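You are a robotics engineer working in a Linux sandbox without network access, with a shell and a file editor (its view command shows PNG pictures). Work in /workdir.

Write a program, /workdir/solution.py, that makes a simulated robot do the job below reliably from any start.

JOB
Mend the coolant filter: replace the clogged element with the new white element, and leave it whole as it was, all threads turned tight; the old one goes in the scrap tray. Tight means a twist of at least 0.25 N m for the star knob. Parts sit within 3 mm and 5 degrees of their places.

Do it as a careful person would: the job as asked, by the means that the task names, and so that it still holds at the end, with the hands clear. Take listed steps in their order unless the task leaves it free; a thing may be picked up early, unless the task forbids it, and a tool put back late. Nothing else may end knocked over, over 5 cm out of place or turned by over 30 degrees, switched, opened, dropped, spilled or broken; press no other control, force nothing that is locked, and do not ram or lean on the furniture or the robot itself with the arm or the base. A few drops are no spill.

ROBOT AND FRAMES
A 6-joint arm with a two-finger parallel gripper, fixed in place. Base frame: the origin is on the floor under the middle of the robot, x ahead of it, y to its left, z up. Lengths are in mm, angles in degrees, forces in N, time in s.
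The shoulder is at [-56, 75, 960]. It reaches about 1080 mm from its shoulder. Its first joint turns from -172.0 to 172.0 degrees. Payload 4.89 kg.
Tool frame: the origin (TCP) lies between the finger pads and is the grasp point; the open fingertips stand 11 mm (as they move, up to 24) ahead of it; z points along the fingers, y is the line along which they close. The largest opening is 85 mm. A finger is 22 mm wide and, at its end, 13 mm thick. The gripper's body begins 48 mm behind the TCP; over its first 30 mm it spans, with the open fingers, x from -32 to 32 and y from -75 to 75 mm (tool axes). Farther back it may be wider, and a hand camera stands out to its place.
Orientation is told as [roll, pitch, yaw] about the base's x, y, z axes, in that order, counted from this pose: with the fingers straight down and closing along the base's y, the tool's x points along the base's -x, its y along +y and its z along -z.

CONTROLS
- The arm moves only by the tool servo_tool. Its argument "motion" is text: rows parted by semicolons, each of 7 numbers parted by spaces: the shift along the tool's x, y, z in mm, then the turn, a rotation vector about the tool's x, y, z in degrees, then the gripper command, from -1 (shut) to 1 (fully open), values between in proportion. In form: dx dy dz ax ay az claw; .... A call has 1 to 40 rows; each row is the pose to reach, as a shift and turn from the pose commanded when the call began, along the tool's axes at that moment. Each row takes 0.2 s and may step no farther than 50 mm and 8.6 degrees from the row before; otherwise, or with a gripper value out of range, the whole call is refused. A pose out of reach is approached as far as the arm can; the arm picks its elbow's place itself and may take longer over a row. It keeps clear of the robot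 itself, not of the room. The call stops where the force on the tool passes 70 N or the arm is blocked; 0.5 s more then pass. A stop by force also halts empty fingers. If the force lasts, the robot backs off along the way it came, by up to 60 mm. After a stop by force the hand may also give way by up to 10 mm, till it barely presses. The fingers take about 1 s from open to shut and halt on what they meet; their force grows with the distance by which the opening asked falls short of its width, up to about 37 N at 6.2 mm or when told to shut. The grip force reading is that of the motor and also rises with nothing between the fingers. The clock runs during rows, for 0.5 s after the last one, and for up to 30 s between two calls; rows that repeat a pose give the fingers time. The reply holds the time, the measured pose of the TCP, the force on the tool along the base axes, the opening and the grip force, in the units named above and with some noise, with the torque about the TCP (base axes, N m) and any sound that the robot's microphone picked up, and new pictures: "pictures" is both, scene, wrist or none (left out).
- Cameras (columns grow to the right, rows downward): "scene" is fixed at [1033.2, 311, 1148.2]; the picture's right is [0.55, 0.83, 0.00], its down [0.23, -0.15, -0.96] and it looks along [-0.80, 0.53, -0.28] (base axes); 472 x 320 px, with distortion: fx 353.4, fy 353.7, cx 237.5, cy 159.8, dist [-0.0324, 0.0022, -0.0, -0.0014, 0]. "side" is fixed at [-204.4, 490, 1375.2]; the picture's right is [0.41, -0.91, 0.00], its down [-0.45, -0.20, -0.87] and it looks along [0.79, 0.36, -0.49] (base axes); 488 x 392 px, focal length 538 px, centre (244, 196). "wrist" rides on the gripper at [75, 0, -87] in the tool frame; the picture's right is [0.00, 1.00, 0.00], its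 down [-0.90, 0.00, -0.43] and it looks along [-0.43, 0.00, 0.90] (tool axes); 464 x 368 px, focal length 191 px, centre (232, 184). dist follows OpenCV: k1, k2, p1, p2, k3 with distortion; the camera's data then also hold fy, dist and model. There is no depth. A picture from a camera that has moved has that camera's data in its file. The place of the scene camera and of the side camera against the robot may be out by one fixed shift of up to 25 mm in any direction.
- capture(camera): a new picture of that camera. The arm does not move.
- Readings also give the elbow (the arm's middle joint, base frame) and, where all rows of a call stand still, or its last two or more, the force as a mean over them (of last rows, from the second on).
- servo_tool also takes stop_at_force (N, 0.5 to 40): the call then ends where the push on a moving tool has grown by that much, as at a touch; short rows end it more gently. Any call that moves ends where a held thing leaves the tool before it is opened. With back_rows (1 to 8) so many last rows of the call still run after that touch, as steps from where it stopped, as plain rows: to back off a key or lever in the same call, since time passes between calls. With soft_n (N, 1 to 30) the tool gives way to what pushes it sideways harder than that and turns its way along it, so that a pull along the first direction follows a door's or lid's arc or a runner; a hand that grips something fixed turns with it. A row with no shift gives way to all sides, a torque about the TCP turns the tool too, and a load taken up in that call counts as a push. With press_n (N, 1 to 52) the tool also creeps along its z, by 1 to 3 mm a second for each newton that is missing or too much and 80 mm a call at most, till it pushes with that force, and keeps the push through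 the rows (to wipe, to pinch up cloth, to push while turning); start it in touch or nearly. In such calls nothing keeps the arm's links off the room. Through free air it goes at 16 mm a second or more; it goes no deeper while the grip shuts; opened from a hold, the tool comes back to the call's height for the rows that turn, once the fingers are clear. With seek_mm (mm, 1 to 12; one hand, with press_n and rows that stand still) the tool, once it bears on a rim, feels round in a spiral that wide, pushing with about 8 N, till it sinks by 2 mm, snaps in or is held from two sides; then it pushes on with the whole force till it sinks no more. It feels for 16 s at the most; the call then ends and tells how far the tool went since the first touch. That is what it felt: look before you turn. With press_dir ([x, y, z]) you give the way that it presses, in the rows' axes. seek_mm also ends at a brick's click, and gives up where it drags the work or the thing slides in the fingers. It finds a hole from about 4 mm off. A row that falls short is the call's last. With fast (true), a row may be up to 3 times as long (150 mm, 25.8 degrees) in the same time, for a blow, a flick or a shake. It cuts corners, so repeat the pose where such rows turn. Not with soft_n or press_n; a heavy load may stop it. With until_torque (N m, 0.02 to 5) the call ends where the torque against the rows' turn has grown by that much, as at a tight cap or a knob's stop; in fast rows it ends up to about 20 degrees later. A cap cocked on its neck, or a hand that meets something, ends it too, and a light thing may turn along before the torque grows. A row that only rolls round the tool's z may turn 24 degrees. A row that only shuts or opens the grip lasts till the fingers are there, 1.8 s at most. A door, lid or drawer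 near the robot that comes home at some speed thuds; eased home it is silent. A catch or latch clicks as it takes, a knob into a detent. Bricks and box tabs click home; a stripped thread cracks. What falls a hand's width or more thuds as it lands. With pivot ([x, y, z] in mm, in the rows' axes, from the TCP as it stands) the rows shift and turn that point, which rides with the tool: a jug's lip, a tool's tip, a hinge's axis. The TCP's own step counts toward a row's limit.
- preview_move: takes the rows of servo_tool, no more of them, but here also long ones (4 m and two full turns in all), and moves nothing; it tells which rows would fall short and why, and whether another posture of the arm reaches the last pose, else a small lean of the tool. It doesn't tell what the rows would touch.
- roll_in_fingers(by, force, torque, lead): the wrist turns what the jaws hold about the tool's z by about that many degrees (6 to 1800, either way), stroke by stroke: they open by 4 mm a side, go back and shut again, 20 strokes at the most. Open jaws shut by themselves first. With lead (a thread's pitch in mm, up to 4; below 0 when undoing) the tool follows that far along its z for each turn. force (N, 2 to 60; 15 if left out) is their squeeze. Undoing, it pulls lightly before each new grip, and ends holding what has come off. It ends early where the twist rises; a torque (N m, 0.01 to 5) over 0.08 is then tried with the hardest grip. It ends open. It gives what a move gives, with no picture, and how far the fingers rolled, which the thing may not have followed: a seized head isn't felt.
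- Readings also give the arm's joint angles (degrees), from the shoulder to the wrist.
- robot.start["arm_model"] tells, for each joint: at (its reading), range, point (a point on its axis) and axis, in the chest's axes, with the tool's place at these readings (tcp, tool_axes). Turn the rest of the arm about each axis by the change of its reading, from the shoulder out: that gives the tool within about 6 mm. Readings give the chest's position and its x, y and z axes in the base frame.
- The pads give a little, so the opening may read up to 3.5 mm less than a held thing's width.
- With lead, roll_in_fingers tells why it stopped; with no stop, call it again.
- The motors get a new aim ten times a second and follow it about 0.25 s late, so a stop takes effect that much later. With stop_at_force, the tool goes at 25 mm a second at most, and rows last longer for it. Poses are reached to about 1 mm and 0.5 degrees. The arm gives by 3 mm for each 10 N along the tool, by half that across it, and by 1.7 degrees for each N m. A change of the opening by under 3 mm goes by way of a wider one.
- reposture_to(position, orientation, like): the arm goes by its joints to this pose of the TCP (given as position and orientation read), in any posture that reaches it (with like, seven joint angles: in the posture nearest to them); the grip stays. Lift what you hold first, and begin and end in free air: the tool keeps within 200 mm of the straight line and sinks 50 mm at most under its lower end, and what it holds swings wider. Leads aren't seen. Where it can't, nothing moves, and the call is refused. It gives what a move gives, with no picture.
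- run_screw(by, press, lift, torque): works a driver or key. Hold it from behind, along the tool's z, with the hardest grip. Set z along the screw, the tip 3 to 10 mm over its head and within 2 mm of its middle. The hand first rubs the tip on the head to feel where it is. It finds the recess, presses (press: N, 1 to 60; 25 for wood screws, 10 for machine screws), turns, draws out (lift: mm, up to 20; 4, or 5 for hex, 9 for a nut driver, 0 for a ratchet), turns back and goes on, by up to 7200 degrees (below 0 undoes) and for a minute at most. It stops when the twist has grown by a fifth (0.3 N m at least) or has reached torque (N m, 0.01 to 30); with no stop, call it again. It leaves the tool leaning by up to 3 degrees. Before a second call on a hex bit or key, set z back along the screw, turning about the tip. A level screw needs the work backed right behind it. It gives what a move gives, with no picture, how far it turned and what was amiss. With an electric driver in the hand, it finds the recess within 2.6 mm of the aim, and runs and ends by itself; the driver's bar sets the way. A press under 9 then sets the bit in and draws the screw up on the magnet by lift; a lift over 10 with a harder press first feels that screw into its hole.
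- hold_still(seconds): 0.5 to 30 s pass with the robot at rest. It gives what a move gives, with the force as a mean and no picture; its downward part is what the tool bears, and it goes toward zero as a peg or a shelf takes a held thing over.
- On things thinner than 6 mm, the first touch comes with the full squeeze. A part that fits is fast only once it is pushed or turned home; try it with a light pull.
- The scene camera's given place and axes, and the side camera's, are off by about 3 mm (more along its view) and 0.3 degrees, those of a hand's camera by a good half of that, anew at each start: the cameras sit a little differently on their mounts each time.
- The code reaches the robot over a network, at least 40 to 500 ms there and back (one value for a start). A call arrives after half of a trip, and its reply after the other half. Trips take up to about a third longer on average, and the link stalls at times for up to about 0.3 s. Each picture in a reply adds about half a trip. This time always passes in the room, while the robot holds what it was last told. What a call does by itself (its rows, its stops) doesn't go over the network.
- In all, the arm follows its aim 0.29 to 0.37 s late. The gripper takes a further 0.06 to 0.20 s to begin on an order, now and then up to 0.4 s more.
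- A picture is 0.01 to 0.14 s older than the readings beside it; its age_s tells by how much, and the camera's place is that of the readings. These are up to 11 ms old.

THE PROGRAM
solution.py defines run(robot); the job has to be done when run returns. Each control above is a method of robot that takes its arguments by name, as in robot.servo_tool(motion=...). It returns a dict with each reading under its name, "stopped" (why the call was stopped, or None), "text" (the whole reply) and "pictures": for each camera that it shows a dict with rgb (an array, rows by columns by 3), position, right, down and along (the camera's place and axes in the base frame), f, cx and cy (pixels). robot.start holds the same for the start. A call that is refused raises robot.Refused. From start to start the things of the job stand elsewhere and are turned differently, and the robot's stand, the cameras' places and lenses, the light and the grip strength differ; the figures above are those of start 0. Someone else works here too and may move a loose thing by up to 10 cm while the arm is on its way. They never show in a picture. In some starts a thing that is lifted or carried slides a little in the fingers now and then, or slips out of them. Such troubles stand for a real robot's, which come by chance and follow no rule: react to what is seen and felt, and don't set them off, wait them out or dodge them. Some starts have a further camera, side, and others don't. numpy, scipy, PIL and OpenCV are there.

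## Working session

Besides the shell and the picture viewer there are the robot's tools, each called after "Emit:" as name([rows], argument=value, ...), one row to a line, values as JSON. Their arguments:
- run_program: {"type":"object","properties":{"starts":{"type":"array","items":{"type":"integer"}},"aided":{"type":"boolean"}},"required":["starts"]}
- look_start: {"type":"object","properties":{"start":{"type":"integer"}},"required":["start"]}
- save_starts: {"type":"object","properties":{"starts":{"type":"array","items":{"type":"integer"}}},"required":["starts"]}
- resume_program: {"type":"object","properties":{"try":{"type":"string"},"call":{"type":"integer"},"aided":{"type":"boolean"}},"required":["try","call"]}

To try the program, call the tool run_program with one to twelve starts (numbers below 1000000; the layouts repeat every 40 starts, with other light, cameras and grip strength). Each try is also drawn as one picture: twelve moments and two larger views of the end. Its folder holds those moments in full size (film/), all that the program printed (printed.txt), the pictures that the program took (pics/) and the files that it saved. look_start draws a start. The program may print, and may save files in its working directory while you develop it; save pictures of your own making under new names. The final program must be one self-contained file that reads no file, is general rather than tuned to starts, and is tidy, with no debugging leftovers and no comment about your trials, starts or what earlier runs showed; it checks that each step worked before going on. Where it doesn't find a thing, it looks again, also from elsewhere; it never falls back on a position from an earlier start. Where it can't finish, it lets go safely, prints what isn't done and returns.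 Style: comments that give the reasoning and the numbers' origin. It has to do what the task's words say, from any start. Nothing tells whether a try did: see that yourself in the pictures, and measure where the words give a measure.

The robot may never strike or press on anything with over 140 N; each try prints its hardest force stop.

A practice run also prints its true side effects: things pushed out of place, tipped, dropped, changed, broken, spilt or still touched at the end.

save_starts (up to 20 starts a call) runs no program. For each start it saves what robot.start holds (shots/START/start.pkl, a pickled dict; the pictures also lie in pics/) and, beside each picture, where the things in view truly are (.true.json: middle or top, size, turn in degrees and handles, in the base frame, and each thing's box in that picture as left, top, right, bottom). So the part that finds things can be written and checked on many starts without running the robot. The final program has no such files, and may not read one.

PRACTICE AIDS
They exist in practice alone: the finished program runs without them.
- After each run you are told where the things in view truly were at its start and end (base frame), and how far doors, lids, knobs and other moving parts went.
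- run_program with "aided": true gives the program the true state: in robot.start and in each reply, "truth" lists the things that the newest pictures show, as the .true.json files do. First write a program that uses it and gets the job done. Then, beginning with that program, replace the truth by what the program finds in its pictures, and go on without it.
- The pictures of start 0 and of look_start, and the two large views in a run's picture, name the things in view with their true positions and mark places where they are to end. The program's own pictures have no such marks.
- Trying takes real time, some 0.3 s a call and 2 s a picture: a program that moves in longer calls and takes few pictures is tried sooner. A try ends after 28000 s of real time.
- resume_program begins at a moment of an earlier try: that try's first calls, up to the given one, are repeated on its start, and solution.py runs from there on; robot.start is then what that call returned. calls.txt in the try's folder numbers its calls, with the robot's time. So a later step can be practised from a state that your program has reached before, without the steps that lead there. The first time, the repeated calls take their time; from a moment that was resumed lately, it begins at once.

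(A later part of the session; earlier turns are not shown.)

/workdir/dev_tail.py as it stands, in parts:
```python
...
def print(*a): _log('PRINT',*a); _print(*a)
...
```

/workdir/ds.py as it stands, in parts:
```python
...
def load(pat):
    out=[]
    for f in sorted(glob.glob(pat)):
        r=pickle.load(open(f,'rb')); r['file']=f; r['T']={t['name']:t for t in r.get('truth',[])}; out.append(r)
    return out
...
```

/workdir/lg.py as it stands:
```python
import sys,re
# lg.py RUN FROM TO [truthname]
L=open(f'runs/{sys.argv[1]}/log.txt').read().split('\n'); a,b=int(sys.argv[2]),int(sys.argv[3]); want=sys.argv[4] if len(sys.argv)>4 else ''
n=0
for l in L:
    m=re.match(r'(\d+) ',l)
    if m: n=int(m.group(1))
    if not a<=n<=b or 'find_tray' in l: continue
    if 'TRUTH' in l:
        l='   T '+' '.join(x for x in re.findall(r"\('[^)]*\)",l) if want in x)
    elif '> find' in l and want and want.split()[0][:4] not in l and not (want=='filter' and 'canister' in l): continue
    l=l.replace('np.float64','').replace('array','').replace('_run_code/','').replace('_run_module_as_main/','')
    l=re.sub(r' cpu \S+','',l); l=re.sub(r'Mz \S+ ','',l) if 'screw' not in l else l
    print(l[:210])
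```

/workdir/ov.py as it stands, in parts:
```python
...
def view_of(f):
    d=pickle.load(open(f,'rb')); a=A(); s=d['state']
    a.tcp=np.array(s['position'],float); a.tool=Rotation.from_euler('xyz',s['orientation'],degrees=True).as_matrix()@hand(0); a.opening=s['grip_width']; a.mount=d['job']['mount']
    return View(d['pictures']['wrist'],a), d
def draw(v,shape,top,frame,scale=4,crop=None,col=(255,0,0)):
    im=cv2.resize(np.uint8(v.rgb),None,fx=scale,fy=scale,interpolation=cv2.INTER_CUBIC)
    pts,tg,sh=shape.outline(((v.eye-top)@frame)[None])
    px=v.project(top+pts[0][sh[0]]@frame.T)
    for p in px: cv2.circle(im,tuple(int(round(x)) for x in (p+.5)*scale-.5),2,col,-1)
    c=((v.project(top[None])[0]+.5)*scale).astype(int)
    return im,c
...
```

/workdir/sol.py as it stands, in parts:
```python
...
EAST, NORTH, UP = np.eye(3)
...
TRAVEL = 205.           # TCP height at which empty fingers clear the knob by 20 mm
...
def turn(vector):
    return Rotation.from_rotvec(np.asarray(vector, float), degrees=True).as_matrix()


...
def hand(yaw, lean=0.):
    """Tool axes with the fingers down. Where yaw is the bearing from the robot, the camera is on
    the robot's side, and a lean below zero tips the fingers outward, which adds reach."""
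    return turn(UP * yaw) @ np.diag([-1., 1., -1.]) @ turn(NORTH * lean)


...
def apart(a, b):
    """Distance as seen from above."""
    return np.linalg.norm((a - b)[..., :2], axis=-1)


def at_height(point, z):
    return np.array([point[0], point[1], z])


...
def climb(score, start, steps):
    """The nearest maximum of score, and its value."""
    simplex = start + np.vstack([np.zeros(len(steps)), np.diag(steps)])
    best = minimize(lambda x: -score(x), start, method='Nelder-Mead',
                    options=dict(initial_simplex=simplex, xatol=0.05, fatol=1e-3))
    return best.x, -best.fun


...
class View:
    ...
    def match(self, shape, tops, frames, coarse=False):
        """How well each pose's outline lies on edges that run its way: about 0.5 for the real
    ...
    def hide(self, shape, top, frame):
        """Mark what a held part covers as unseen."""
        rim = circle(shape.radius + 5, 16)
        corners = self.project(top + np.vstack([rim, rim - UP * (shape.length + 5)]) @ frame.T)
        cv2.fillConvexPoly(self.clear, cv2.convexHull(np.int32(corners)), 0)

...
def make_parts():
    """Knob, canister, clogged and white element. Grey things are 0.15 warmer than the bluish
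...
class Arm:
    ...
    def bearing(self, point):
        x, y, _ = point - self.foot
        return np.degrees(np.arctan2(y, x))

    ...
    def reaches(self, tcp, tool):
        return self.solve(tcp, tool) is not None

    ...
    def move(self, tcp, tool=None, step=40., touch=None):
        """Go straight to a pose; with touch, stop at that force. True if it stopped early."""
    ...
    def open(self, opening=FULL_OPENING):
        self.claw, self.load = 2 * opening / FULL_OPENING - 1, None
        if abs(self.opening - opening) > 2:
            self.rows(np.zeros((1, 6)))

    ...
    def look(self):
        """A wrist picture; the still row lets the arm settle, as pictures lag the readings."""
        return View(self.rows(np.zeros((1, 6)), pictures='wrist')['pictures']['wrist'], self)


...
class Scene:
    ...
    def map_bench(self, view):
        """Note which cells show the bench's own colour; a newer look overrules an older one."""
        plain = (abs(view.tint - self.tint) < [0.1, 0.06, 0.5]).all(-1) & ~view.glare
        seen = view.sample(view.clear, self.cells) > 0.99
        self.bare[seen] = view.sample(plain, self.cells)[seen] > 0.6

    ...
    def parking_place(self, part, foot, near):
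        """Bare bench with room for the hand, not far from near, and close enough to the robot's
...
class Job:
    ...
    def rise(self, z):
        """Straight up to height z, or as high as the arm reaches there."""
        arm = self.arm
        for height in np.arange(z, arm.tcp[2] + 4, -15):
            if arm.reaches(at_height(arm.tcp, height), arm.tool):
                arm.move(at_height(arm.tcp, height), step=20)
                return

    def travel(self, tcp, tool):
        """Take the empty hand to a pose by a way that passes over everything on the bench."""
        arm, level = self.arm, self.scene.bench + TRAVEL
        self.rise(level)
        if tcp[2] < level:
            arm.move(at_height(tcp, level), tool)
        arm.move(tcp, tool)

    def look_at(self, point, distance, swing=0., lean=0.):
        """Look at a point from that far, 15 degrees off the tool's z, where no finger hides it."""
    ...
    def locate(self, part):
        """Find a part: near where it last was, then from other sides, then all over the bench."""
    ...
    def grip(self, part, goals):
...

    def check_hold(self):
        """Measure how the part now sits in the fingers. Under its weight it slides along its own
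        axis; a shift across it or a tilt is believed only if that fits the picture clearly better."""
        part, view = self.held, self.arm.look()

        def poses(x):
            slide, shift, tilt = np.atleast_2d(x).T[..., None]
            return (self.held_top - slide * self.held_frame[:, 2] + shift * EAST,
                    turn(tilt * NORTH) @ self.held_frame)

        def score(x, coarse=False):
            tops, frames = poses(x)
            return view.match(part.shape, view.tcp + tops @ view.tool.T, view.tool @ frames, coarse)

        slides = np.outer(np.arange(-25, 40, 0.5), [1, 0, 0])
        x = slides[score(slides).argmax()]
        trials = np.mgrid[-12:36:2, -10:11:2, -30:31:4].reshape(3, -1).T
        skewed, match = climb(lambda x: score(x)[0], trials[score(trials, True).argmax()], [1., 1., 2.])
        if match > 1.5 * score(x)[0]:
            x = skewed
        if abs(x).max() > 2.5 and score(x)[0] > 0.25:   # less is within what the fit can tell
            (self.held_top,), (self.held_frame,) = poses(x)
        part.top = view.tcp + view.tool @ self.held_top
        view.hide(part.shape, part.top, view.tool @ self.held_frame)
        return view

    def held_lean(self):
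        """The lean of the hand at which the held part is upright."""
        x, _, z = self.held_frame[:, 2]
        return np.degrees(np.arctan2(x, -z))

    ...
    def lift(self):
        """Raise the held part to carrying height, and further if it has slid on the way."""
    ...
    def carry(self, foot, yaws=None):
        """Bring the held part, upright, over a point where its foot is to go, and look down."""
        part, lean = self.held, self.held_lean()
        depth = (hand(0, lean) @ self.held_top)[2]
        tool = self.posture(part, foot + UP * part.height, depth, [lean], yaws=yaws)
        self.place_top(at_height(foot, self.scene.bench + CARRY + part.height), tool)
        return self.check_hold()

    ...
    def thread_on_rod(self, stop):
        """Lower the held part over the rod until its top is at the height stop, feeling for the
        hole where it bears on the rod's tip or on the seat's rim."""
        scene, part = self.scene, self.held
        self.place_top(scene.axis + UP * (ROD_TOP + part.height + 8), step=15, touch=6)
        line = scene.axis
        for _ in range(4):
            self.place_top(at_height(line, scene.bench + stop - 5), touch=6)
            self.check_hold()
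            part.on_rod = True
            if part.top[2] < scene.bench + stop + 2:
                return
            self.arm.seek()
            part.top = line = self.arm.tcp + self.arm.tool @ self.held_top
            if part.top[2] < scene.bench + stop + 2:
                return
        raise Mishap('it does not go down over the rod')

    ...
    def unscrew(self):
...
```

View /workdir/runs/017_start56/film.png

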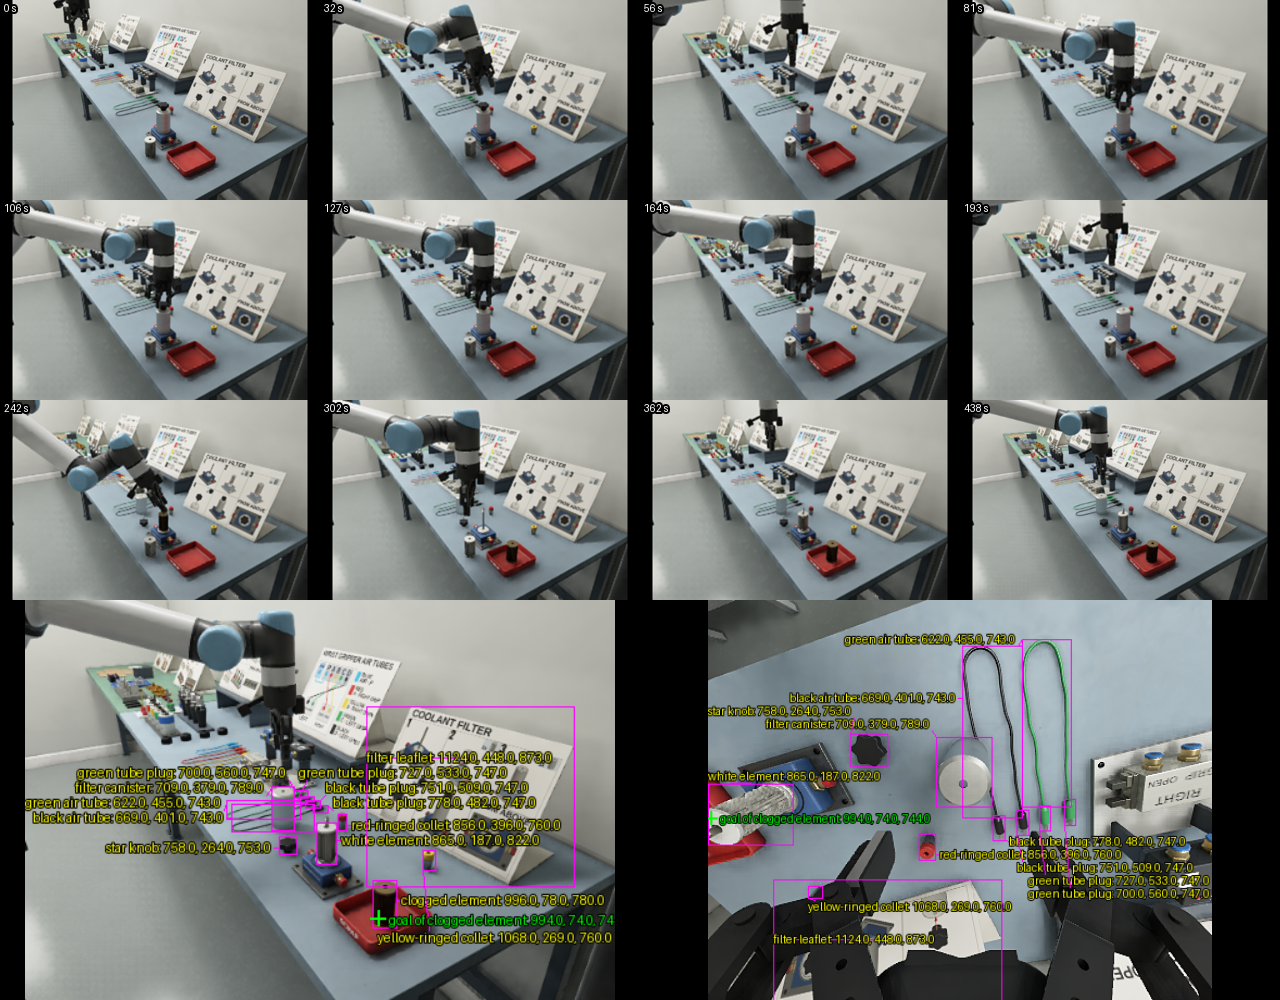

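```bash
cd /workdir && grep -n "parking_place" runs/017_start56/log.txt; grep -o "('filter c[^)]*)" runs/017_start56/log.txt | uniq -c; python3 lg.py 017_start56 160 176 filter; echo; grep -n PRINT runs/017_start57/log.txt; python3 lg.py 017_start57 124 165 white | grep -v "recover\|travel"
```

```text
92:   > parking_place (array([756.3, 262.6, 739.2]), np.float32(64.92249)) cpu 0.0
129:   > parking_place (array([706.3, 382.6, 739.2]), np.float32(64.93799)) cpu 0.0
     16 ('filter c', [866.0, 187.0, 827.0], 0)
      1 ('filter c', [865.0, 186.0, 958.0], 0)
      1 ('filter c', [707.0, 383.0, 959.0], 0)
      1 ('filter c', [706.0, 381.0, 791.0], 0)
     32 ('filter c', [709.0, 379.0, 789.0], 5)
160 survey/look_at/move 361.8 [675.2, 363.1, 1078.3] [-0.2, 0.0, 30.3] F [-0.4, -0.7, 0.4] w 61.8 
161 survey/look_at/look 362.9 [675.7, 362.8, 1078.0] [-0.1, 0.0, 30.3] F [-0.15, 0.26, -0.11] w 61.8 
   T ('filter c', [709.0, 379.0, 789.0], 5)
   > find ('canister', True, 9, ([712.9, 377.8, 833.2]), 0.0, False, 0.38)
   > find ('canister', True, 130, ([712.9, 377.8, 833.2]), 0.0, False, 0.38)
   > posture ('canister', 0, 0, 'room', (17.7))
162 grip/open 367.2 [675.7, 362.8, 1078.0] [-0.1, 0.0, 30.3] F [-0.06, 0.16, -0.02] w 78.0 
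163 grip/travel/move 368.9 [714.5, 375.5, 943.6] [0.0, 0.1, 30.3] F [0.3, 0.0, -0.5] w 78.0 
164 grip/travel/move 370.3 [712.8, 379.7, 869.0] [0.0, 0.2, 29.8] F [0.3, -0.4, 0.3] w 78.0 
165 grip/look 371.4 [712.6, 379.4, 869.1] [0.0, 0.2, 29.8] F [-0.26, 0.09, -0.18] w 78.0 
   T ('filter c', [709.0, 379.0, 789.0], 5)
   > find ('canister', False, 9, ([712.9, 377.8, 833.2]), 0.0, False, None)
   > find ('canister', False, 130, ([712.9, 377.8, 833.2]), 0.0, False, None)
PRINT The canister: it is no longer where it was; looking again.
166 recover/rise/move 374.1 [712.1, 378.2, 944.8] [-0.1, 0.1, 29.8] F [0.6, 0.8, 0.0] w 78.0 
167 survey/look_at/move 375.8 [679.0, 358.7, 1075.6] [0.4, -0.3, 30.3] F [0.5, 0.8, 0.0] w 78.0 
168 survey/look_at/look 376.9 [679.2, 358.8, 1075.8] [0.4, -0.2, 30.3] F [0.25, 0.03, -0.1] w 78.0 
   T ('filter c', [709.0, 379.0, 789.0], 5)
   > find ('canister', True, 9, ([713.3, 376.9, 833.2]), 0.0, False, 0.38)
   > find ('canister', True, 130, ([713.3, 376.9, 833.2]), 0.0, False, 0.38)
   > posture ('canister', 0, 0, 'room', (17.7))
169 grip/travel/move 381.9 [713.0, 377.2, 944.6] [0.0, 0.2, 29.8] F [0.2, 0.4, -0.3] w 78.0 
170 grip/travel/move 383.3 [714.0, 376.5, 870.3] [0.0, 0.2, 29.8] F [0.0, -0.2, 0.2] w 78.0 
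171 grip/look 384.4 [713.8, 376.5, 870.4] [0.0, 0.1, 29.8] F [0.0, -0.31, 0.08] w 78.0 
   T ('filter c', [709.0, 379.0, 789.0], 5)
   > find ('canister', False, 9, ([713.3, 376.9, 833.2]), 0.0, False, None)
   > find ('canister', False, 130, ([713.3, 376.9, 833.2]), 0.0, False, None)
PRINT The canister: it is no longer where it was; looking again.
172 recover/rise/move 387.1 [715.1, 377.1, 945.1] [0.0, 0.1, 29.8] F [-0.8, 0.3, -0.6] w 78.0 
173 survey/look_at/move 388.9 [678.2, 357.9, 1076.2] [-0.1, -0.3, 30.3] F [-0.4, -1.1, 0.0] w 78.0 
174 survey/look_at/look 389.9 [678.2, 358.0, 1076.6] [-0.1, -0.2, 30.3] F [-0.13, -0.23, -0.07] w 78.0 
   T ('filter c', [709.0, 379.0, 789.0], 5)
   > find ('canister', True, 9, ([713.2, 377.4, 833.2]), 0.0, False, 0.38)
   > find ('canister', True, 130, ([713.2, 377.4, 833.2]), 0.0, False, 0.38)
   > posture ('canister', 0, 0, 'room', (17.0))
175 grip/travel/move 394.9 [713.6, 374.6, 945.2] [-0.1, 0.1, 29.8] F [0.4, 0.1, -0.3] w 78.0 
176 grip/travel/move 396.4 [713.3, 377.7, 869.3] [-0.1, 0.0, 29.8] F [0.4, 0.5, 0.5] w 78.0 

209:PRINT The white element: it slipped out of the fingers; looking again.
260:PRINT The white element: it does not go down over the rod; looking again.
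327:PRINT The white element: it does not go down over the rod; looking again.
505:PRINT The filter is mended.
124 grip/move 257.0 [386.0, 803.4, 799.8] [-0.4, 0.0, 68.2] F [0.3, -0.7, 0.4] w 61.5 
125 grip/shut 258.5 [386.0, 803.4, 800.0] [-0.4, 0.0, 68.2] F [-0.16, -0.08, 0.0] w 40.2 
126 lift/rise/move 261.0 [386.7, 803.3, 975.0] [-0.4, -0.1, 68.2] F [0.3, 0.0, 0.2] w 6.5 ['heard: thud']
PRINT The white element: it slipped out of the fingers; looking again.
128 survey/look_at/move 264.0 [373.1, 768.2, 1076.9] [0.2, -0.2, 67.8] F [0.0, 0.0, -0.3] w 59.7 
129 survey/look_at/look 264.9 [373.2, 768.1, 1076.4] [0.2, 0.0, 67.8] F [-0.12, 0.03, -0.22] w 59.7 
   T ('white el', [413.0, 787.0, 776.0], 0)
   > find ('white element', False, 9, ([386.9, 803.3, 811.3]), 0.0, False, None)
   > find ('white element', True, 130, ([413. , 787.7, 811.3]), 0.0, False, 0.55)
   > find ('white element', True, 130, ([413. , 787.7, 811.3]), 0.0, False, 0.55)
   > posture ('white element', -15, 0, 'room', (15.3))
130 grip/open 269.5 [373.2, 768.1, 1076.4] [0.2, 0.0, 67.8] F [-0.12, 0.04, -0.06] w 62.5 
133 grip/look 273.2 [410.4, 788.1, 847.3] [-0.1, 0.0, 50.8] F [0.11, 0.31, -0.03] w 62.5 
   T ('white el', [413.0, 787.0, 776.0], 0)
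   > find ('white element', True, 9, ([412.7, 788. , 811.3]), 0.0, False, 0.46)
134 grip/move 276.3 [412.0, 786.9, 799.1] [0.3, -0.2, 50.8] F [-0.2, -0.8, -1.1] w 62.5 
135 grip/shut 278.4 [412.0, 786.9, 799.4] [0.3, -0.2, 50.8] F [-0.05, 0.02, -0.21] w 39.3 
136 lift/rise/move 281.0 [414.5, 787.7, 975.0] [0.3, -0.2, 50.8] F [-0.1, 0.0, -0.8] w 39.3 
137 lift/check_hold/look 281.9 [414.5, 787.7, 974.8] [0.3, -0.2, 50.8] F [-0.05, 0.13, -0.46] w 39.3 
   T ('white el', [414.0, 788.0, 951.0], 0)
   > check_hold ('white element', ([ -1.3,   0. , -11.9]), (-0.2), ([415.3, 788.6, 986.7]))
   > posture ('white element', 0, 0, 'room', (37.1))
138 carry/place_top/move 284.4 [378.7, 644.2, 973.7] [0.1, -0.2, 63.9] F [-0.6, -0.3, -0.8] w 39.3 
139 carry/check_hold/look 285.3 [378.7, 644.4, 973.8] [0.1, -0.2, 63.9] F [0.17, -0.22, -0.62] w 39.3 
   T ('white el', [379.0, 644.0, 950.0], 0)
   > check_hold ('white element', ([ -1.3,   0. , -11.9]), (-0.2), ([379.3, 645.5, 985.7]))
140 thread_on_rod/place_top/move 287.6 [379.3, 643.6, 950.7] [0.1, -0.2, 63.9] F [0.0, -0.2, -0.3] w 39.3 
141 thread_on_rod/place_top/move 292.9 [379.8, 644.0, 845.4] [0.1, -0.2, 63.9] F [0.0, 0.6, -0.1] w 39.3 ['stopped in row 3: the force on the tool changed by as much a']
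142 thread_on_rod/check_hold/look 293.8 [379.8, 644.0, 845.4] [0.1, -0.2, 63.9] F [0.19, 0.14, -0.06] w 39.3 
   T ('white el', [380.0, 644.0, 822.0], 0)
   > check_hold ('white element', ([  3.6,   0. , -18.8]), (-2.2), ([378.2, 640.7, 864.1]))
143 fit/thread_on_rod/seek 300.3 [379.8, 646.0, 845.6] [-0.1, 0.1, 63.9] F [0.15, 0.57, 7.57] w 39.3 ['the tool went since the first touch: [-0.1, 2.2, 0.0]', 'stopped in row 3: it sank and bears again, or is h
144 thread_on_rod/place_top/move 301.4 [379.9, 646.0, 845.5] [0.0, 0.0, 63.9] F [-0.1, 0.0, 1.4] w 39.3 ['stopped in row 1: the force on the tool changed by as much a']
145 thread_on_rod/check_hold/look 302.2 [379.9, 646.0, 845.5] [0.0, 0.0, 63.9] F [0.09, -0.37, 0.45] w 39.3 
   T ('white el', [380.0, 646.0, 822.0], 0)
   > check_hold ('white element', ([  3.6,   0. , -18.8]), (-2.2), ([378.3, 642.8, 864.3]))
146 fit/thread_on_rod/seek 309.5 [381.0, 644.2, 845.5] [0.1, -0.1, 63.9] F [-0.4, -1.74, 7.53] w 39.3 ['the tool went since the first touch: [1.1, -2.1, -0.1]', 'stopped in row 3: it sank and bears again, or is
147 thread_on_rod/place_top/move 310.6 [380.9, 644.3, 845.5] [0.0, -0.1, 63.9] F [-0.9, 0.9, 0.7] w 39.3 ['stopped in row 1: the force on the tool changed by as much a']
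148 thread_on_rod/check_hold/look 311.5 [380.9, 644.3, 845.5] [0.0, -0.1, 63.9] F [-0.03, 0.3, -0.03] w 39.3 
   T ('white el', [381.0, 644.0, 822.0], 0)
   > check_hold ('white element', ([  3.6,   0. , -18.8]), (-2.2), ([379.3, 641.1, 864.2]))
149 fit/thread_on_rod/seek 317.3 [379.8, 646.3, 845.1] [-0.3, 0.1, 63.8] F [-0.69, 0.03, 7.41] w 39.3 ['the tool went since the first touch: [-1.1, 2.1, 0.0]', 'stopped in row 3: it sank and bears again, or is 
150 thread_on_rod/place_top/move 318.4 [379.8, 646.3, 845.1] [-0.2, 0.1, 63.8] F [0.8, -0.9, 0.6] w 39.3 ['stopped in row 1: the force on the tool changed by as much a']
151 thread_on_rod/check_hold/look 319.3 [379.8, 646.3, 845.1] [-0.2, 0.0, 63.8] F [-0.01, -0.24, 0.3] w 39.3 
   T ('white el', [380.0, 646.0, 822.0], 0)
   > check_hold ('white element', ([  3.6,   0. , -18.8]), (-2.2), ([378.1, 643.1, 863.9]))
152 fit/thread_on_rod/seek 325.3 [379.6, 643.6, 845.2] [-0.2, -0.6, 63.8] F [-0.35, -1.46, 7.18] w 39.3 ['the tool went since the first touch: [-0.2, -2.7, 0.0]', 'stopped in row 3: it sank and bears again, or 
PRINT The white element: it does not go down over the rod; looking again.
153 lift/rise/move 327.4 [379.6, 643.6, 966.8] [-0.2, -0.6, 63.8] F [0.1, -0.6, 0.3] w 39.3 
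154 lift/check_hold/look 328.3 [379.6, 643.6, 966.6] [-0.2, -0.6, 63.8] F [-0.29, -0.03, -0.56] w 39.3 
   T ('white el', [380.0, 644.0, 943.0], 0)
   > check_hold ('white element', ([  3.6,   0. , -18.8]), (-2.2), ([377.8, 640.3, 985.3]))
   > parking_place (([134.8, 680.1, 739.3]), np.float32(65.90699))
   > posture ('white element', 0, 2, 'room', (23.0))
155 carry/place_top/move 331.5 [134.9, 686.3, 967.6] [-0.1, -2.2, 83.5] F [0.7, 1.1, -0.1] w 39.3 
156 carry/check_hold/look 332.4 [134.9, 686.3, 967.5] [0.0, -2.2, 83.5] F [-0.27, -0.24, -0.78] w 39.3 
   T ('white el', [135.0, 687.0, 944.0], 2)
   > check_hold ('white element', ([  3.6,   0. , -18.8]), (-2.2), ([134.4, 682. , 986.1]))
157 park/place_top/move 334.6 [136.7, 682.9, 852.6] [0.0, -2.2, 83.5] F [0.1, 0.8, 0.0] w 39.3 
158 set_down/place_top/move 337.8 [135.3, 684.2, 799.2] [0.0, -2.2, 83.5] F [-0.1, 0.1, -0.4] w 39.3 ['stopped in row 2: the force on the tool changed by as much a']
159 set_down/check_hold/look 338.8 [135.9, 683.7, 799.1] [0.0, -2.2, 83.5] F [-0.34, -0.03, -0.34] w 39.3 
   T ('white el', [136.0, 684.0, 776.0], 0)
   > check_hold ('white element', ([  3.6,   0. , -18.8]), (-2.2), ([135.4, 679.4, 817.7]))
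160 set_down/release/open 341.1 [135.7, 683.7, 799.2] [0.0, -2.2, 83.5] F [0.06, 0.16, -0.16] w 62.4 
161 release/rise/move 342.4 [134.7, 683.3, 853.4] [0.0, -2.2, 83.5] F [-0.2, 0.1, 0.3] w 62.4 
162 look_at/rise/move 344.3 [134.1, 683.2, 943.8] [0.0, -2.2, 83.5] F [-0.2, -1.0, 0.1] w 62.4 
163 survey/look_at/move 345.8 [130.7, 639.4, 1076.3] [0.0, -0.3, 83.8] F [-0.3, 0.2, -0.1] w 62.4 
164 survey/look_at/look 346.7 [130.6, 639.5, 1076.5] [0.0, -0.2, 83.8] F [-0.39, 0.23, 0.08] w 62.4 
   T ('white el', [136.0, 684.0, 776.0], 0)
   > find ('white element', True, 9, ([135.3, 685.2, 811.3]), 0.0, False, 0.56)
   > find ('white element', True, 130, ([135.2, 685.2, 811.3]), 0.0, False, 0.56)
   > posture ('white element', 0, 0, 'room', (13.3))
```

```bash
cd /workdir && cat > t8.py <<'EOF'
from ov import *
import sys
ims=[]
for f in sys.argv[1:]:
    v,d=view_of(f); j=d['job']
    p=[p for p in make_parts() if p.name==j['held']][0]
    im,c=draw(v,p.shape,v.tcp+v.tool@j['held_top'],v.tool@j['held_frame'],scale=2)
    ims.append(im[100:660,240:700])
cv2.imwrite('v/m.png',np.hstack(ims)[...,::-1])
EOF
python3 t8.py runs/017_start57/139_check_hold.pkl runs/017_start57/142_check_hold.pkl runs/017_start57/154_check_hold.pkl
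```

```text
(no output)
```

View /workdir/v/m.png

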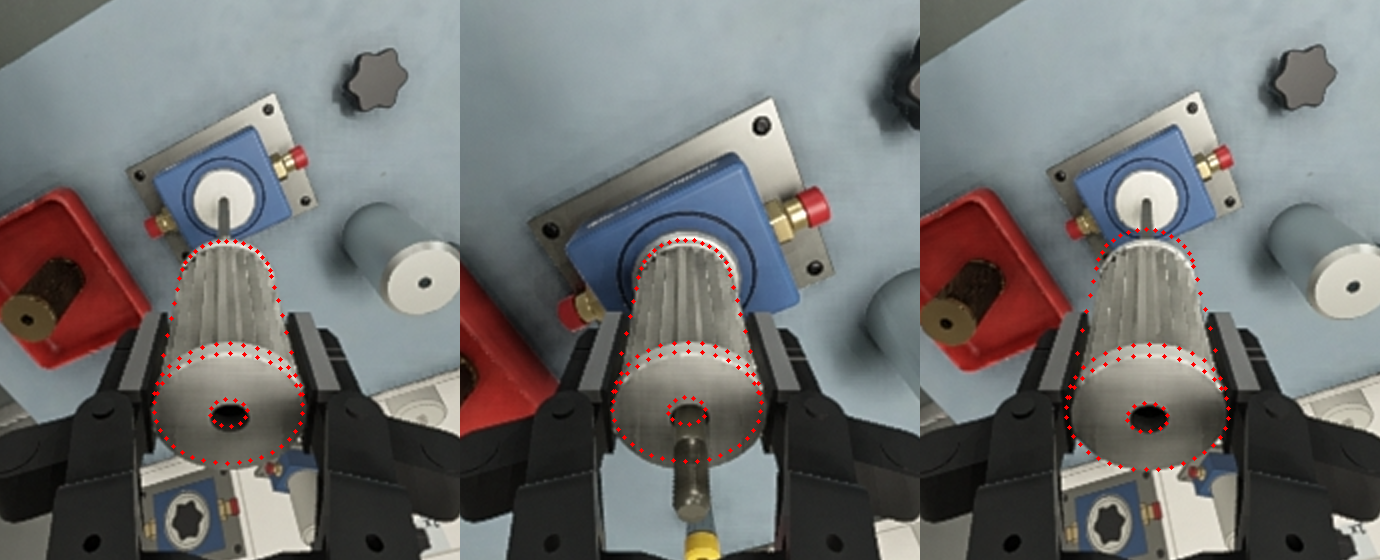

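```bash
cd /workdir && cat > t9.py <<'EOF'
from ov import *
import glob
from multiprocessing import Pool
NM={'canister':'filter canister'}
def one(run):
    out=[]; base=None
    for f in sorted(glob.glob(run+'/*.pkl')):
        if 'grip' in f: base=None
        if 'check_hold' not in f: continue
        v,d=view_of(f); j=d['job']; p=[p for p in make_parts() if p.name==j['held']][0]
        if base is None: base=j['held_top'],j['held_frame']
        T=[t for t in d['truth'] if t['name']==NM.get(p.name,p.name)]
        if not T: continue
        ht,hf=base
        tt=(np.array(T[0]['centre'])+UP*p.height/2-v.tcp)@v.tool-ht
        true=(-tt@hf[:,2],tt@hf[:,2][[2,1,0]]*1 if 0 else np.linalg.norm(tt-(tt@hf[:,2])*hf[:,2]),T[0]['tilt'])
        def score(x,coarse=False):
            slide,shift,tilt=np.atleast_2d(x).T[...,None]
            return v.match(p.shape,v.tcp+(ht-slide*hf[:,2]+shift*EAST)@v.tool.T,v.tool@(turn(tilt*NORTH)@hf),coarse)
        slides=np.outer(np.arange(-25,40,.5),[1,0,0]); s=score(slides); x=slides[s.argmax()]
        trials=np.mgrid[-12:36:2,-10:11:2,-30:31:4].reshape(3,-1).T
        sk,m=climb(lambda x:score(x)[0],trials[score(trials,True).argmax()],[1.,1.,2.])
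        out.append((f,p.name,*true,x[0],s.max(),score(np.zeros(3))[0],*sk,m,apart(v.tcp,j['axis'])<30 and T[0]['centre'][2]<900))
    return out
with Pool(2) as P: R=sum(P.map(one,sorted(glob.glob('runs/01[67]_start*'))),[])
pickle.dump(R,open('t9.pkl','wb'))
EOF
time OMP_NUM_THREADS=1 python3 t9.py; python3 - <<'EOF'
import pickle,numpy as np
R=pickle.load(open('t9.pkl','rb'))
for n in ('star knob','canister','clogged element','white element'):
  for rod in (False,True):
    A=np.array([r[2:-1] for r in R if r[1]==n and bool(r[-1])==rod],float)
    if not len(A): continue
    q=lambda a:np.percentile(a,[0,5,50,95,100]).round(2)
    print(n,rod,len(A),'true slide',q(A[:,0]),'off',A[:,1].max().round(1),'tilt',A[:,2].max(),'\n    err',q(A[:,3]-A[:,0]),'score',q(A[:,4]),'ratio',q(A[:,-1]/A[:,4]))
for r in R:
    if abs(r[5]-r[2])>3.5 or r[11]/r[6]>1.45 or abs(r[2])>3.5: print(r[0][5:],r[1][:6],np.round(r[2:-1],2),r[-1])
EOF
```

```text
star knob False 116 true slide [-2.7  -1.85 -0.35  3.66  6.4 ] off 2.1 tilt 2.0 
    err [-3.5  -2.83  0.59  2.7   3.8 ] score [0.35 0.45 0.58 0.68 0.7 ] ratio [0.99 1.   1.03 1.19 1.5 ]
star knob True 22 true slide [-1.48 -1.25 -0.74  3.3   4.07] off 1.7 tilt 0.0 
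    err [-1.31 -1.    0.7   2.06  2.89] score [0.47 0.5  0.57 0.61 0.62] ratio [1.   1.   1.03 1.14 1.24]
canister False 116 true slide [-3.48 -1.92 -0.47  1.37  3.31] off 2.5 tilt 3.0 
    err [-3.35 -1.78  0.81  2.47  4.78] score [0.28 0.39 0.48 0.55 0.61] ratio [0.93 0.98 1.04 1.19 1.65]
canister True 22 true slide [-2.98 -1.37 -0.4   0.38  0.49] off 2.4 tilt 2.0 
    err [-1.71 -1.06  0.86  2.38  2.79] score [0.35 0.36 0.43 0.5  0.52] ratio [0.99 1.02 1.08 1.22 1.28]
clogged element False 121 true slide [-4.47 -3.11 -0.96  0.87  2.64] off 4.7 tilt 7.0 
    err [-20.75  -2.14   0.82   2.68   5.17] score [0.24 0.34 0.45 0.5  0.52] ratio [0.93 1.01 1.07 1.38 2.21]
white element False 56 true slide [-1.59 -1.4  -0.64  0.16  1.41] off 2.8 tilt 2.0 
    err [-2.11 -1.96  0.39  2.28  3.17] score [0.34 0.36 0.42 0.49 0.5 ] ratio [0.9  0.98 1.06 1.25 1.35]
white element True 32 true slide [-1.29 -1.15 -0.65  0.55  1.01] off 1.9 tilt 1.0 
    err [-2.11 -1.85  0.4   1.98  2.01] score [0.25 0.27 0.33 0.39 0.39] ratio [1.1  1.14 1.32 1.62 1.76]
016_start10/169_check_hold.pkl star k [ 3.6   0.89  0.    3.5   0.63  0.1   4.94 -0.65 -1.81  0.64] False
016_start11/071_check_hold.pkl star k [-2.7   0.92  0.    1.    0.55  0.52 -0.73  1.51 -0.66  0.58] False
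016_start4/092_check_hold.pkl star k [ 3.6   0.99  0.    6.    0.57 -0.    2.43  2.57  1.33  0.67] False
016_start4/095_check_hold.pkl star k [ 4.    1.22  0.    6.    0.48  0.04  3.15  2.36 -1.02  0.59] False
016_start4/236_check_hold.pkl clogge [ -3.25   2.08   7.   -23.     0.25   0.07  -2.43   2.46  -8.07   0.51] False
016_start4/237_check_hold.pkl clogge [ -2.25   2.08   7.   -23.     0.24   0.07  -2.78   2.9   -8.22   0.51] False
016_start4/239_check_hold.pkl clogge [ 0.19  4.1   2.   -4.    0.27  0.19 -0.5   4.32 -9.05  0.52] False
016_start4/241_check_hold.pkl clogge [  0.86   4.46   1.    -4.     0.24   0.17  -1.67   6.81 -10.87   0.54] False
016_start4/244_check_hold.pkl clogge [  0.9    4.74   1.    -4.     0.26   0.26  -2.43   7.53 -10.64   0.52] False
016_start6/069_check_hold.pkl star k [-2.7   0.68  0.    1.    0.62  0.52  2.91 -0.65 -3.99  0.64] False
016_start6/074_check_hold.pkl star k [-1.8   0.7   0.    2.    0.47  0.24  2.07 -0.18  0.13  0.48] False
016_start6/088_check_hold.pkl canist [-2.08  0.4   0.    2.    0.41  0.18  3.4  -1.36 -0.19  0.45] False
016_start6/090_check_hold.pkl canist [-2.28  0.92  0.    2.5   0.48  0.2   3.57 -1.12  0.03  0.51] False
016_start6/093_check_hold.pkl canist [-2.38  0.31  0.    2.    0.42  0.19  4.28 -1.94 -1.44  0.41] False
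016_start6/107_check_hold.pkl clogge [-4.37  0.14  0.    0.    0.41  0.41  2.28 -1.3  -2.09  0.48] False
016_start6/109_check_hold.pkl clogge [-3.77  0.16  0.    0.5   0.4   0.39  4.12 -4.01 -0.88  0.44] False
016_start6/111_check_hold.pkl clogge [-4.47  0.37  0.    0.5   0.45  0.42  0.99  0.21 -1.27  0.47] False
016_start6/113_check_hold.pkl clogge [-4.17  0.23  0.    1.    0.4   0.38  1.62 -0.94 -0.09  0.41] False
016_start6/149_check_hold.pkl canist [ 0.02  2.54  0.    2.5   0.28  0.18  5.57 -2.98 -0.08  0.47] False
016_start7/135_check_hold.pkl white  [-0.87  0.84  0.   -1.5   0.3   0.23 -4.25  2.58  4.12  0.44] True
017_start44/077_check_hold.pkl star k [ 1.58  2.11  0.    3.    0.36  0.12 -0.95  3.39 -1.99  0.54] False
017_start57/142_check_hold.pkl white  [-0.69  1.18  0.   -2.5   0.26  0.17 -6.84  4.9   2.01  0.41] True
017_start57/145_check_hold.pkl white  [-0.59  1.26  0.   -2.    0.25  0.2  -7.82  6.84  1.55  0.44] True
017_start57/151_check_hold.pkl white  [-0.98  1.53  0.   -2.5   0.27  0.18 -7.96  6.81  1.74  0.45] True
017_start57/179_check_hold.pkl white  [-0.89  1.3   0.   -2.5   0.29  0.18 -7.48  5.89  2.2   0.43] True
017_start58/069_check_hold.pkl star k [ 6.4   0.84  1.    7.    0.6   0.    8.28 -0.46 -3.75  0.61] False
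017_start58/071_check_hold.pkl star k [ 5.7   0.83  2.    7.    0.6   0.01  9.29 -0.72 -4.92  0.61] False
017_start58/074_check_hold.pkl star k [ 6.4   0.84  2.    7.    0.46  0.08  8.68 -0.4  -4.09  0.48] False
017_start60/172_check_hold.pkl star k [ 3.83  0.96  0.    3.5   0.64  0.19  4.16 -0.14 -1.68  0.64] False
017_start62/171_check_hold.pkl star k [4.87 0.44 0.   3.5  0.64 0.15 0.75 1.85 1.66 0.68] False
017_start62/174_check_hold.pkl star k [ 4.07  0.42  0.    3.5   0.56  0.05 -0.16  2.06  4.35  0.59] True
real	2m31.302s
user	4m2.281s
sys	0m39.251s
```

```bash
cd /workdir && ls runs/017_start56/*.pkl | head -22 | tr '\n' ' '; cat > t10.py <<'EOF'
from ov import *
import sys
ims=[]
for f in sys.argv[1:]:
    v,d=view_of(f); j=d['job']; t=j['tint']
    plain=(abs(v.tint-t)<[0.1,0.06,0.5]).all(-1)&~v.glare
    g=np.sqrt(v.edges[0][...,0]+v.edges[0][...,2])/np.exp(v.tint[...,2])
    print(f,np.percentile(g[plain&(v.clear>0)],[50,75,90,95]).round(3))
    im=np.uint8(v.rgb).copy(); a=im.copy(); a[~plain]=(255,0,0); b=im.copy(); b[~plain]=(255,0,0); b[g>0.05]=(255,255,0)
    ims.append(np.vstack([im[:260],a[:260],b[:260]]))
cv2.imwrite('v/m.png',np.hstack(ims)[...,::-1])
EOF
python3 t10.py runs/017_start56/016_look_at.pkl runs/017_start57/016_look_at.pkl runs/016_start7/016_look_at.pkl
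```

```text
runs/017_start56/002_look_at.pkl runs/017_start56/004_look_at.pkl runs/017_start56/006_look_at.pkl runs/017_start56/008_look_at.pkl runs/017_start56/010_look_at.pkl runs/017_start56/012_look_at.pkl runs/017_start56/014_look_at.pkl runs/017_start56/016_look_at.pkl runs/017_start56/018_look_at.pkl runs/017_start56/022_grip.pkl runs/017_start56/070_check_hold.pkl runs/017_start56/072_check_hold.pkl runs/017_start56/075_check_hold.pkl runs/017_start56/078__run_code.pkl runs/017_start56/081_look_at.pkl runs/017_start56/085_grip.pkl runs/017_start56/089_check_hold.pkl runs/017_start56/091_check_hold.pkl runs/017_start56/094_check_hold.pkl runs/017_start56/097__run_code.pkl runs/017_start56/100_look_at.pkl runs/017_start56/102_look_at.pkl runs/017_start56/016_look_at.pkl [0.003 0.01  0.032 0.071]
runs/017_start57/016_look_at.pkl [0.004 0.01  0.032 0.075]
runs/016_start7/016_look_at.pkl [0.004 0.012 0.036 0.07 ]
```

View /workdir/v/m.png

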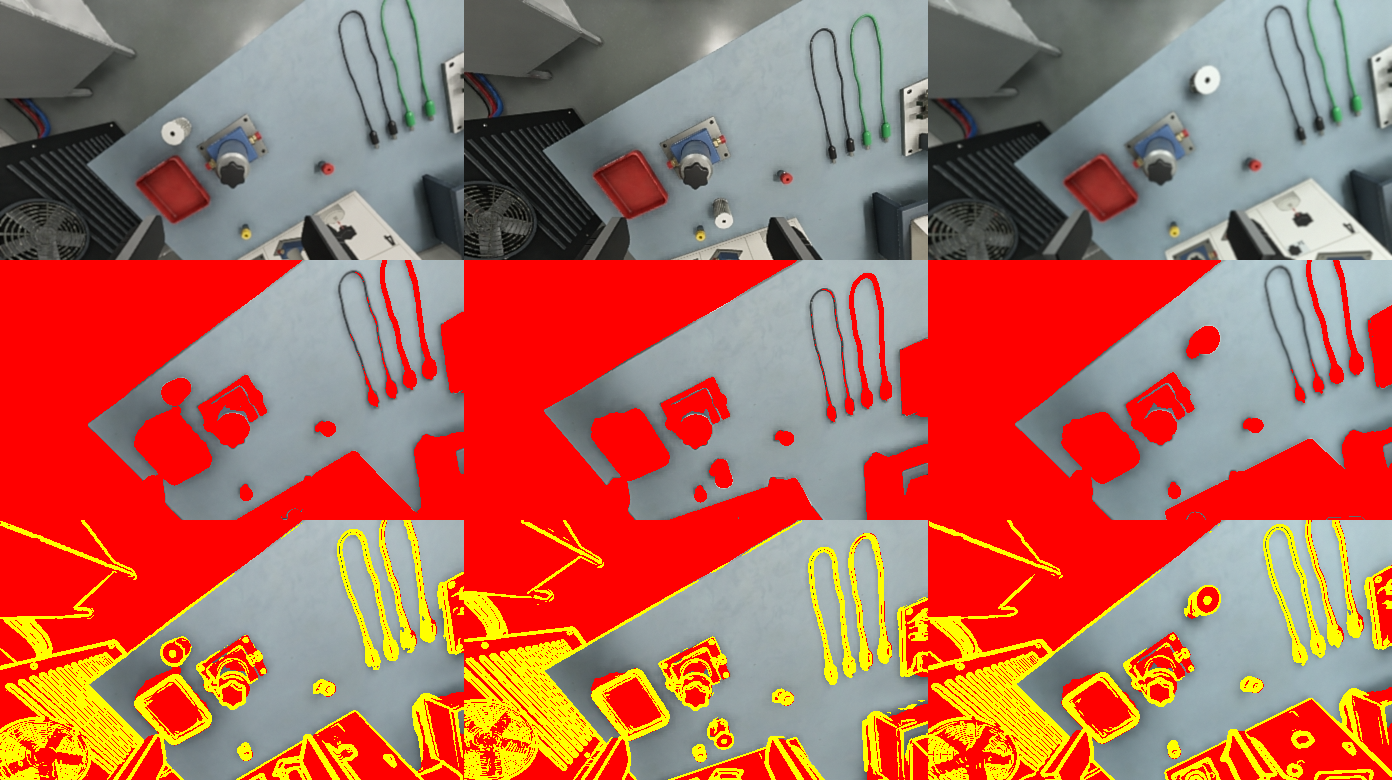

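```bash
cd /workdir && python3 - <<'EOF'
s=open('sol.py').read()
def rep(a,b):
    global s
    assert s.count(a)==1,(s.count(a),a)
    s=s.replace(a,b)
rep('''        """Note which cells show the bench's own colour; a newer look overrules an older one."""
        plain = (abs(view.tint - self.tint) < [0.1, 0.06, 0.5]).all(-1) & ~view.glare
''','''        """Note which cells show the bench's own colour and no edge, as that of a thin tube (the
        lightness changing by 5 % a pixel, and well over the grain). A newer look overrules an older."""
        plain = (abs(view.tint - self.tint) < [0.1, 0.06, 0.5]).all(-1) & ~view.glare
        slope = np.sqrt(view.edges[0][..., 0] + view.edges[0][..., 2]) / np.exp(view.tint[..., 2])
        plain &= slope < max(0.05, 8 * np.quantile(slope, 0.1))
''')
a=s.index("    def check_hold("); b=s.index("    def held_lean(")
s=s[:a]+'''    def check_hold(self):
        """Measure how far the part has slid in the fingers, which it does under its own weight."""
        part, view = self.held, self.arm.look()
        part.top, frame = view.tcp + view.tool @ self.held_top, view.tool @ self.held_frame
        slides = np.arange(-20, 40, 0.5)
        scores = view.match(part.shape, part.top - slides[:, None] * UP, frame)
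        slide = slides[scores.argmax()]
        if abs(slide) > 2.5 and scores.max() > 0.3:     # less is within what the fit can tell
            part.top = part.top - slide * UP
            self.held_top = (part.top - view.tcp) @ view.tool
        view.hide(part.shape, part.top, frame)
        return view

'''+s[b:]
rep('''            part.top = line = self.arm.tcp + self.arm.tool @ self.held_top
            if part.top[2] < scene.bench + stop + 2:
''','''            part.top = line = self.arm.tcp + self.arm.tool @ self.held_top
            if part.top[2] < scene.bench + stop + 5:    # pressed home; a part on the tip is 10 higher
''')
open('sol.py','w').write(s)
EOF
cat > exp_drop.py <<'EOF'

# ======== experiment: tip parts over, and photograph them
def _steps(self):
    arm,scene=self.arm,self.scene
    rng=np.random.default_rng(int(abs(self.robot.start['pictures']['wrist']['rgb'].astype(int).sum()))%100000)
    NM={'canister':'filter canister'}
    def truth(part):
        r=self.robot.servo_tool(motion=f'0 0 0 0 0 0 {arm.claw}',pictures='wrist')
        T=[t for t in r['truth'] if t['name']==NM.get(part.name,part.name)]
        return T[0] if T else None
    def tip(part):
        self.locate(part); self.grip(part,[])
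        if part is self.knob: self.unscrew()
        self.lift()
        foot=scene.parking_place(part,arm.foot,scene.axis)
        self.carry(foot)
        for _ in range(30):
            tool=hand(arm.bearing(foot)+rng.uniform(-100,100),-rng.uniform(35,55))
            z=scene.bench+(rng.uniform(60,170) if part is self.knob else part.height+rng.uniform(15,40))
            if arm.reaches(at_height(foot,z),tool) and arm.reaches(at_height(foot,arm.tcp[2]),tool): break
        arm.move(at_height(foot,arm.tcp[2]),tool); arm.move(at_height(foot,z),tool)
        arm.open(85); self.held=None; part.top=None; part.on_rod=False
        self.rise(scene.bench+TRAVEL+30)
        self.robot.hold_still(seconds=2)
        scene.map_bench(self.look_at(foot,440))
        t=truth(part); print(part.name,'dropped at',foot.round(),'->',t)
        if t and t['centre'][2]>730:
            c=np.array(t['centre'],float)
            try:
                self.look_at(c,250,rng.uniform(-60,60))
                self.travel(c+UP*70,hand(arm.bearing(c)+rng.uniform(-60,60))); arm.look()
            except Mishap as m: print(m)
    return [('find',self.find_filter),('w',lambda:self.locate(self.white))]+[(p.name,lambda p=p:tip(p)) for p in scene.parts]
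Job.steps=_steps
EOF
cat sol.py dev_tail.py exp_drop.py > solution.py; python3 -c "import solution"
```

```text
(no output)
```

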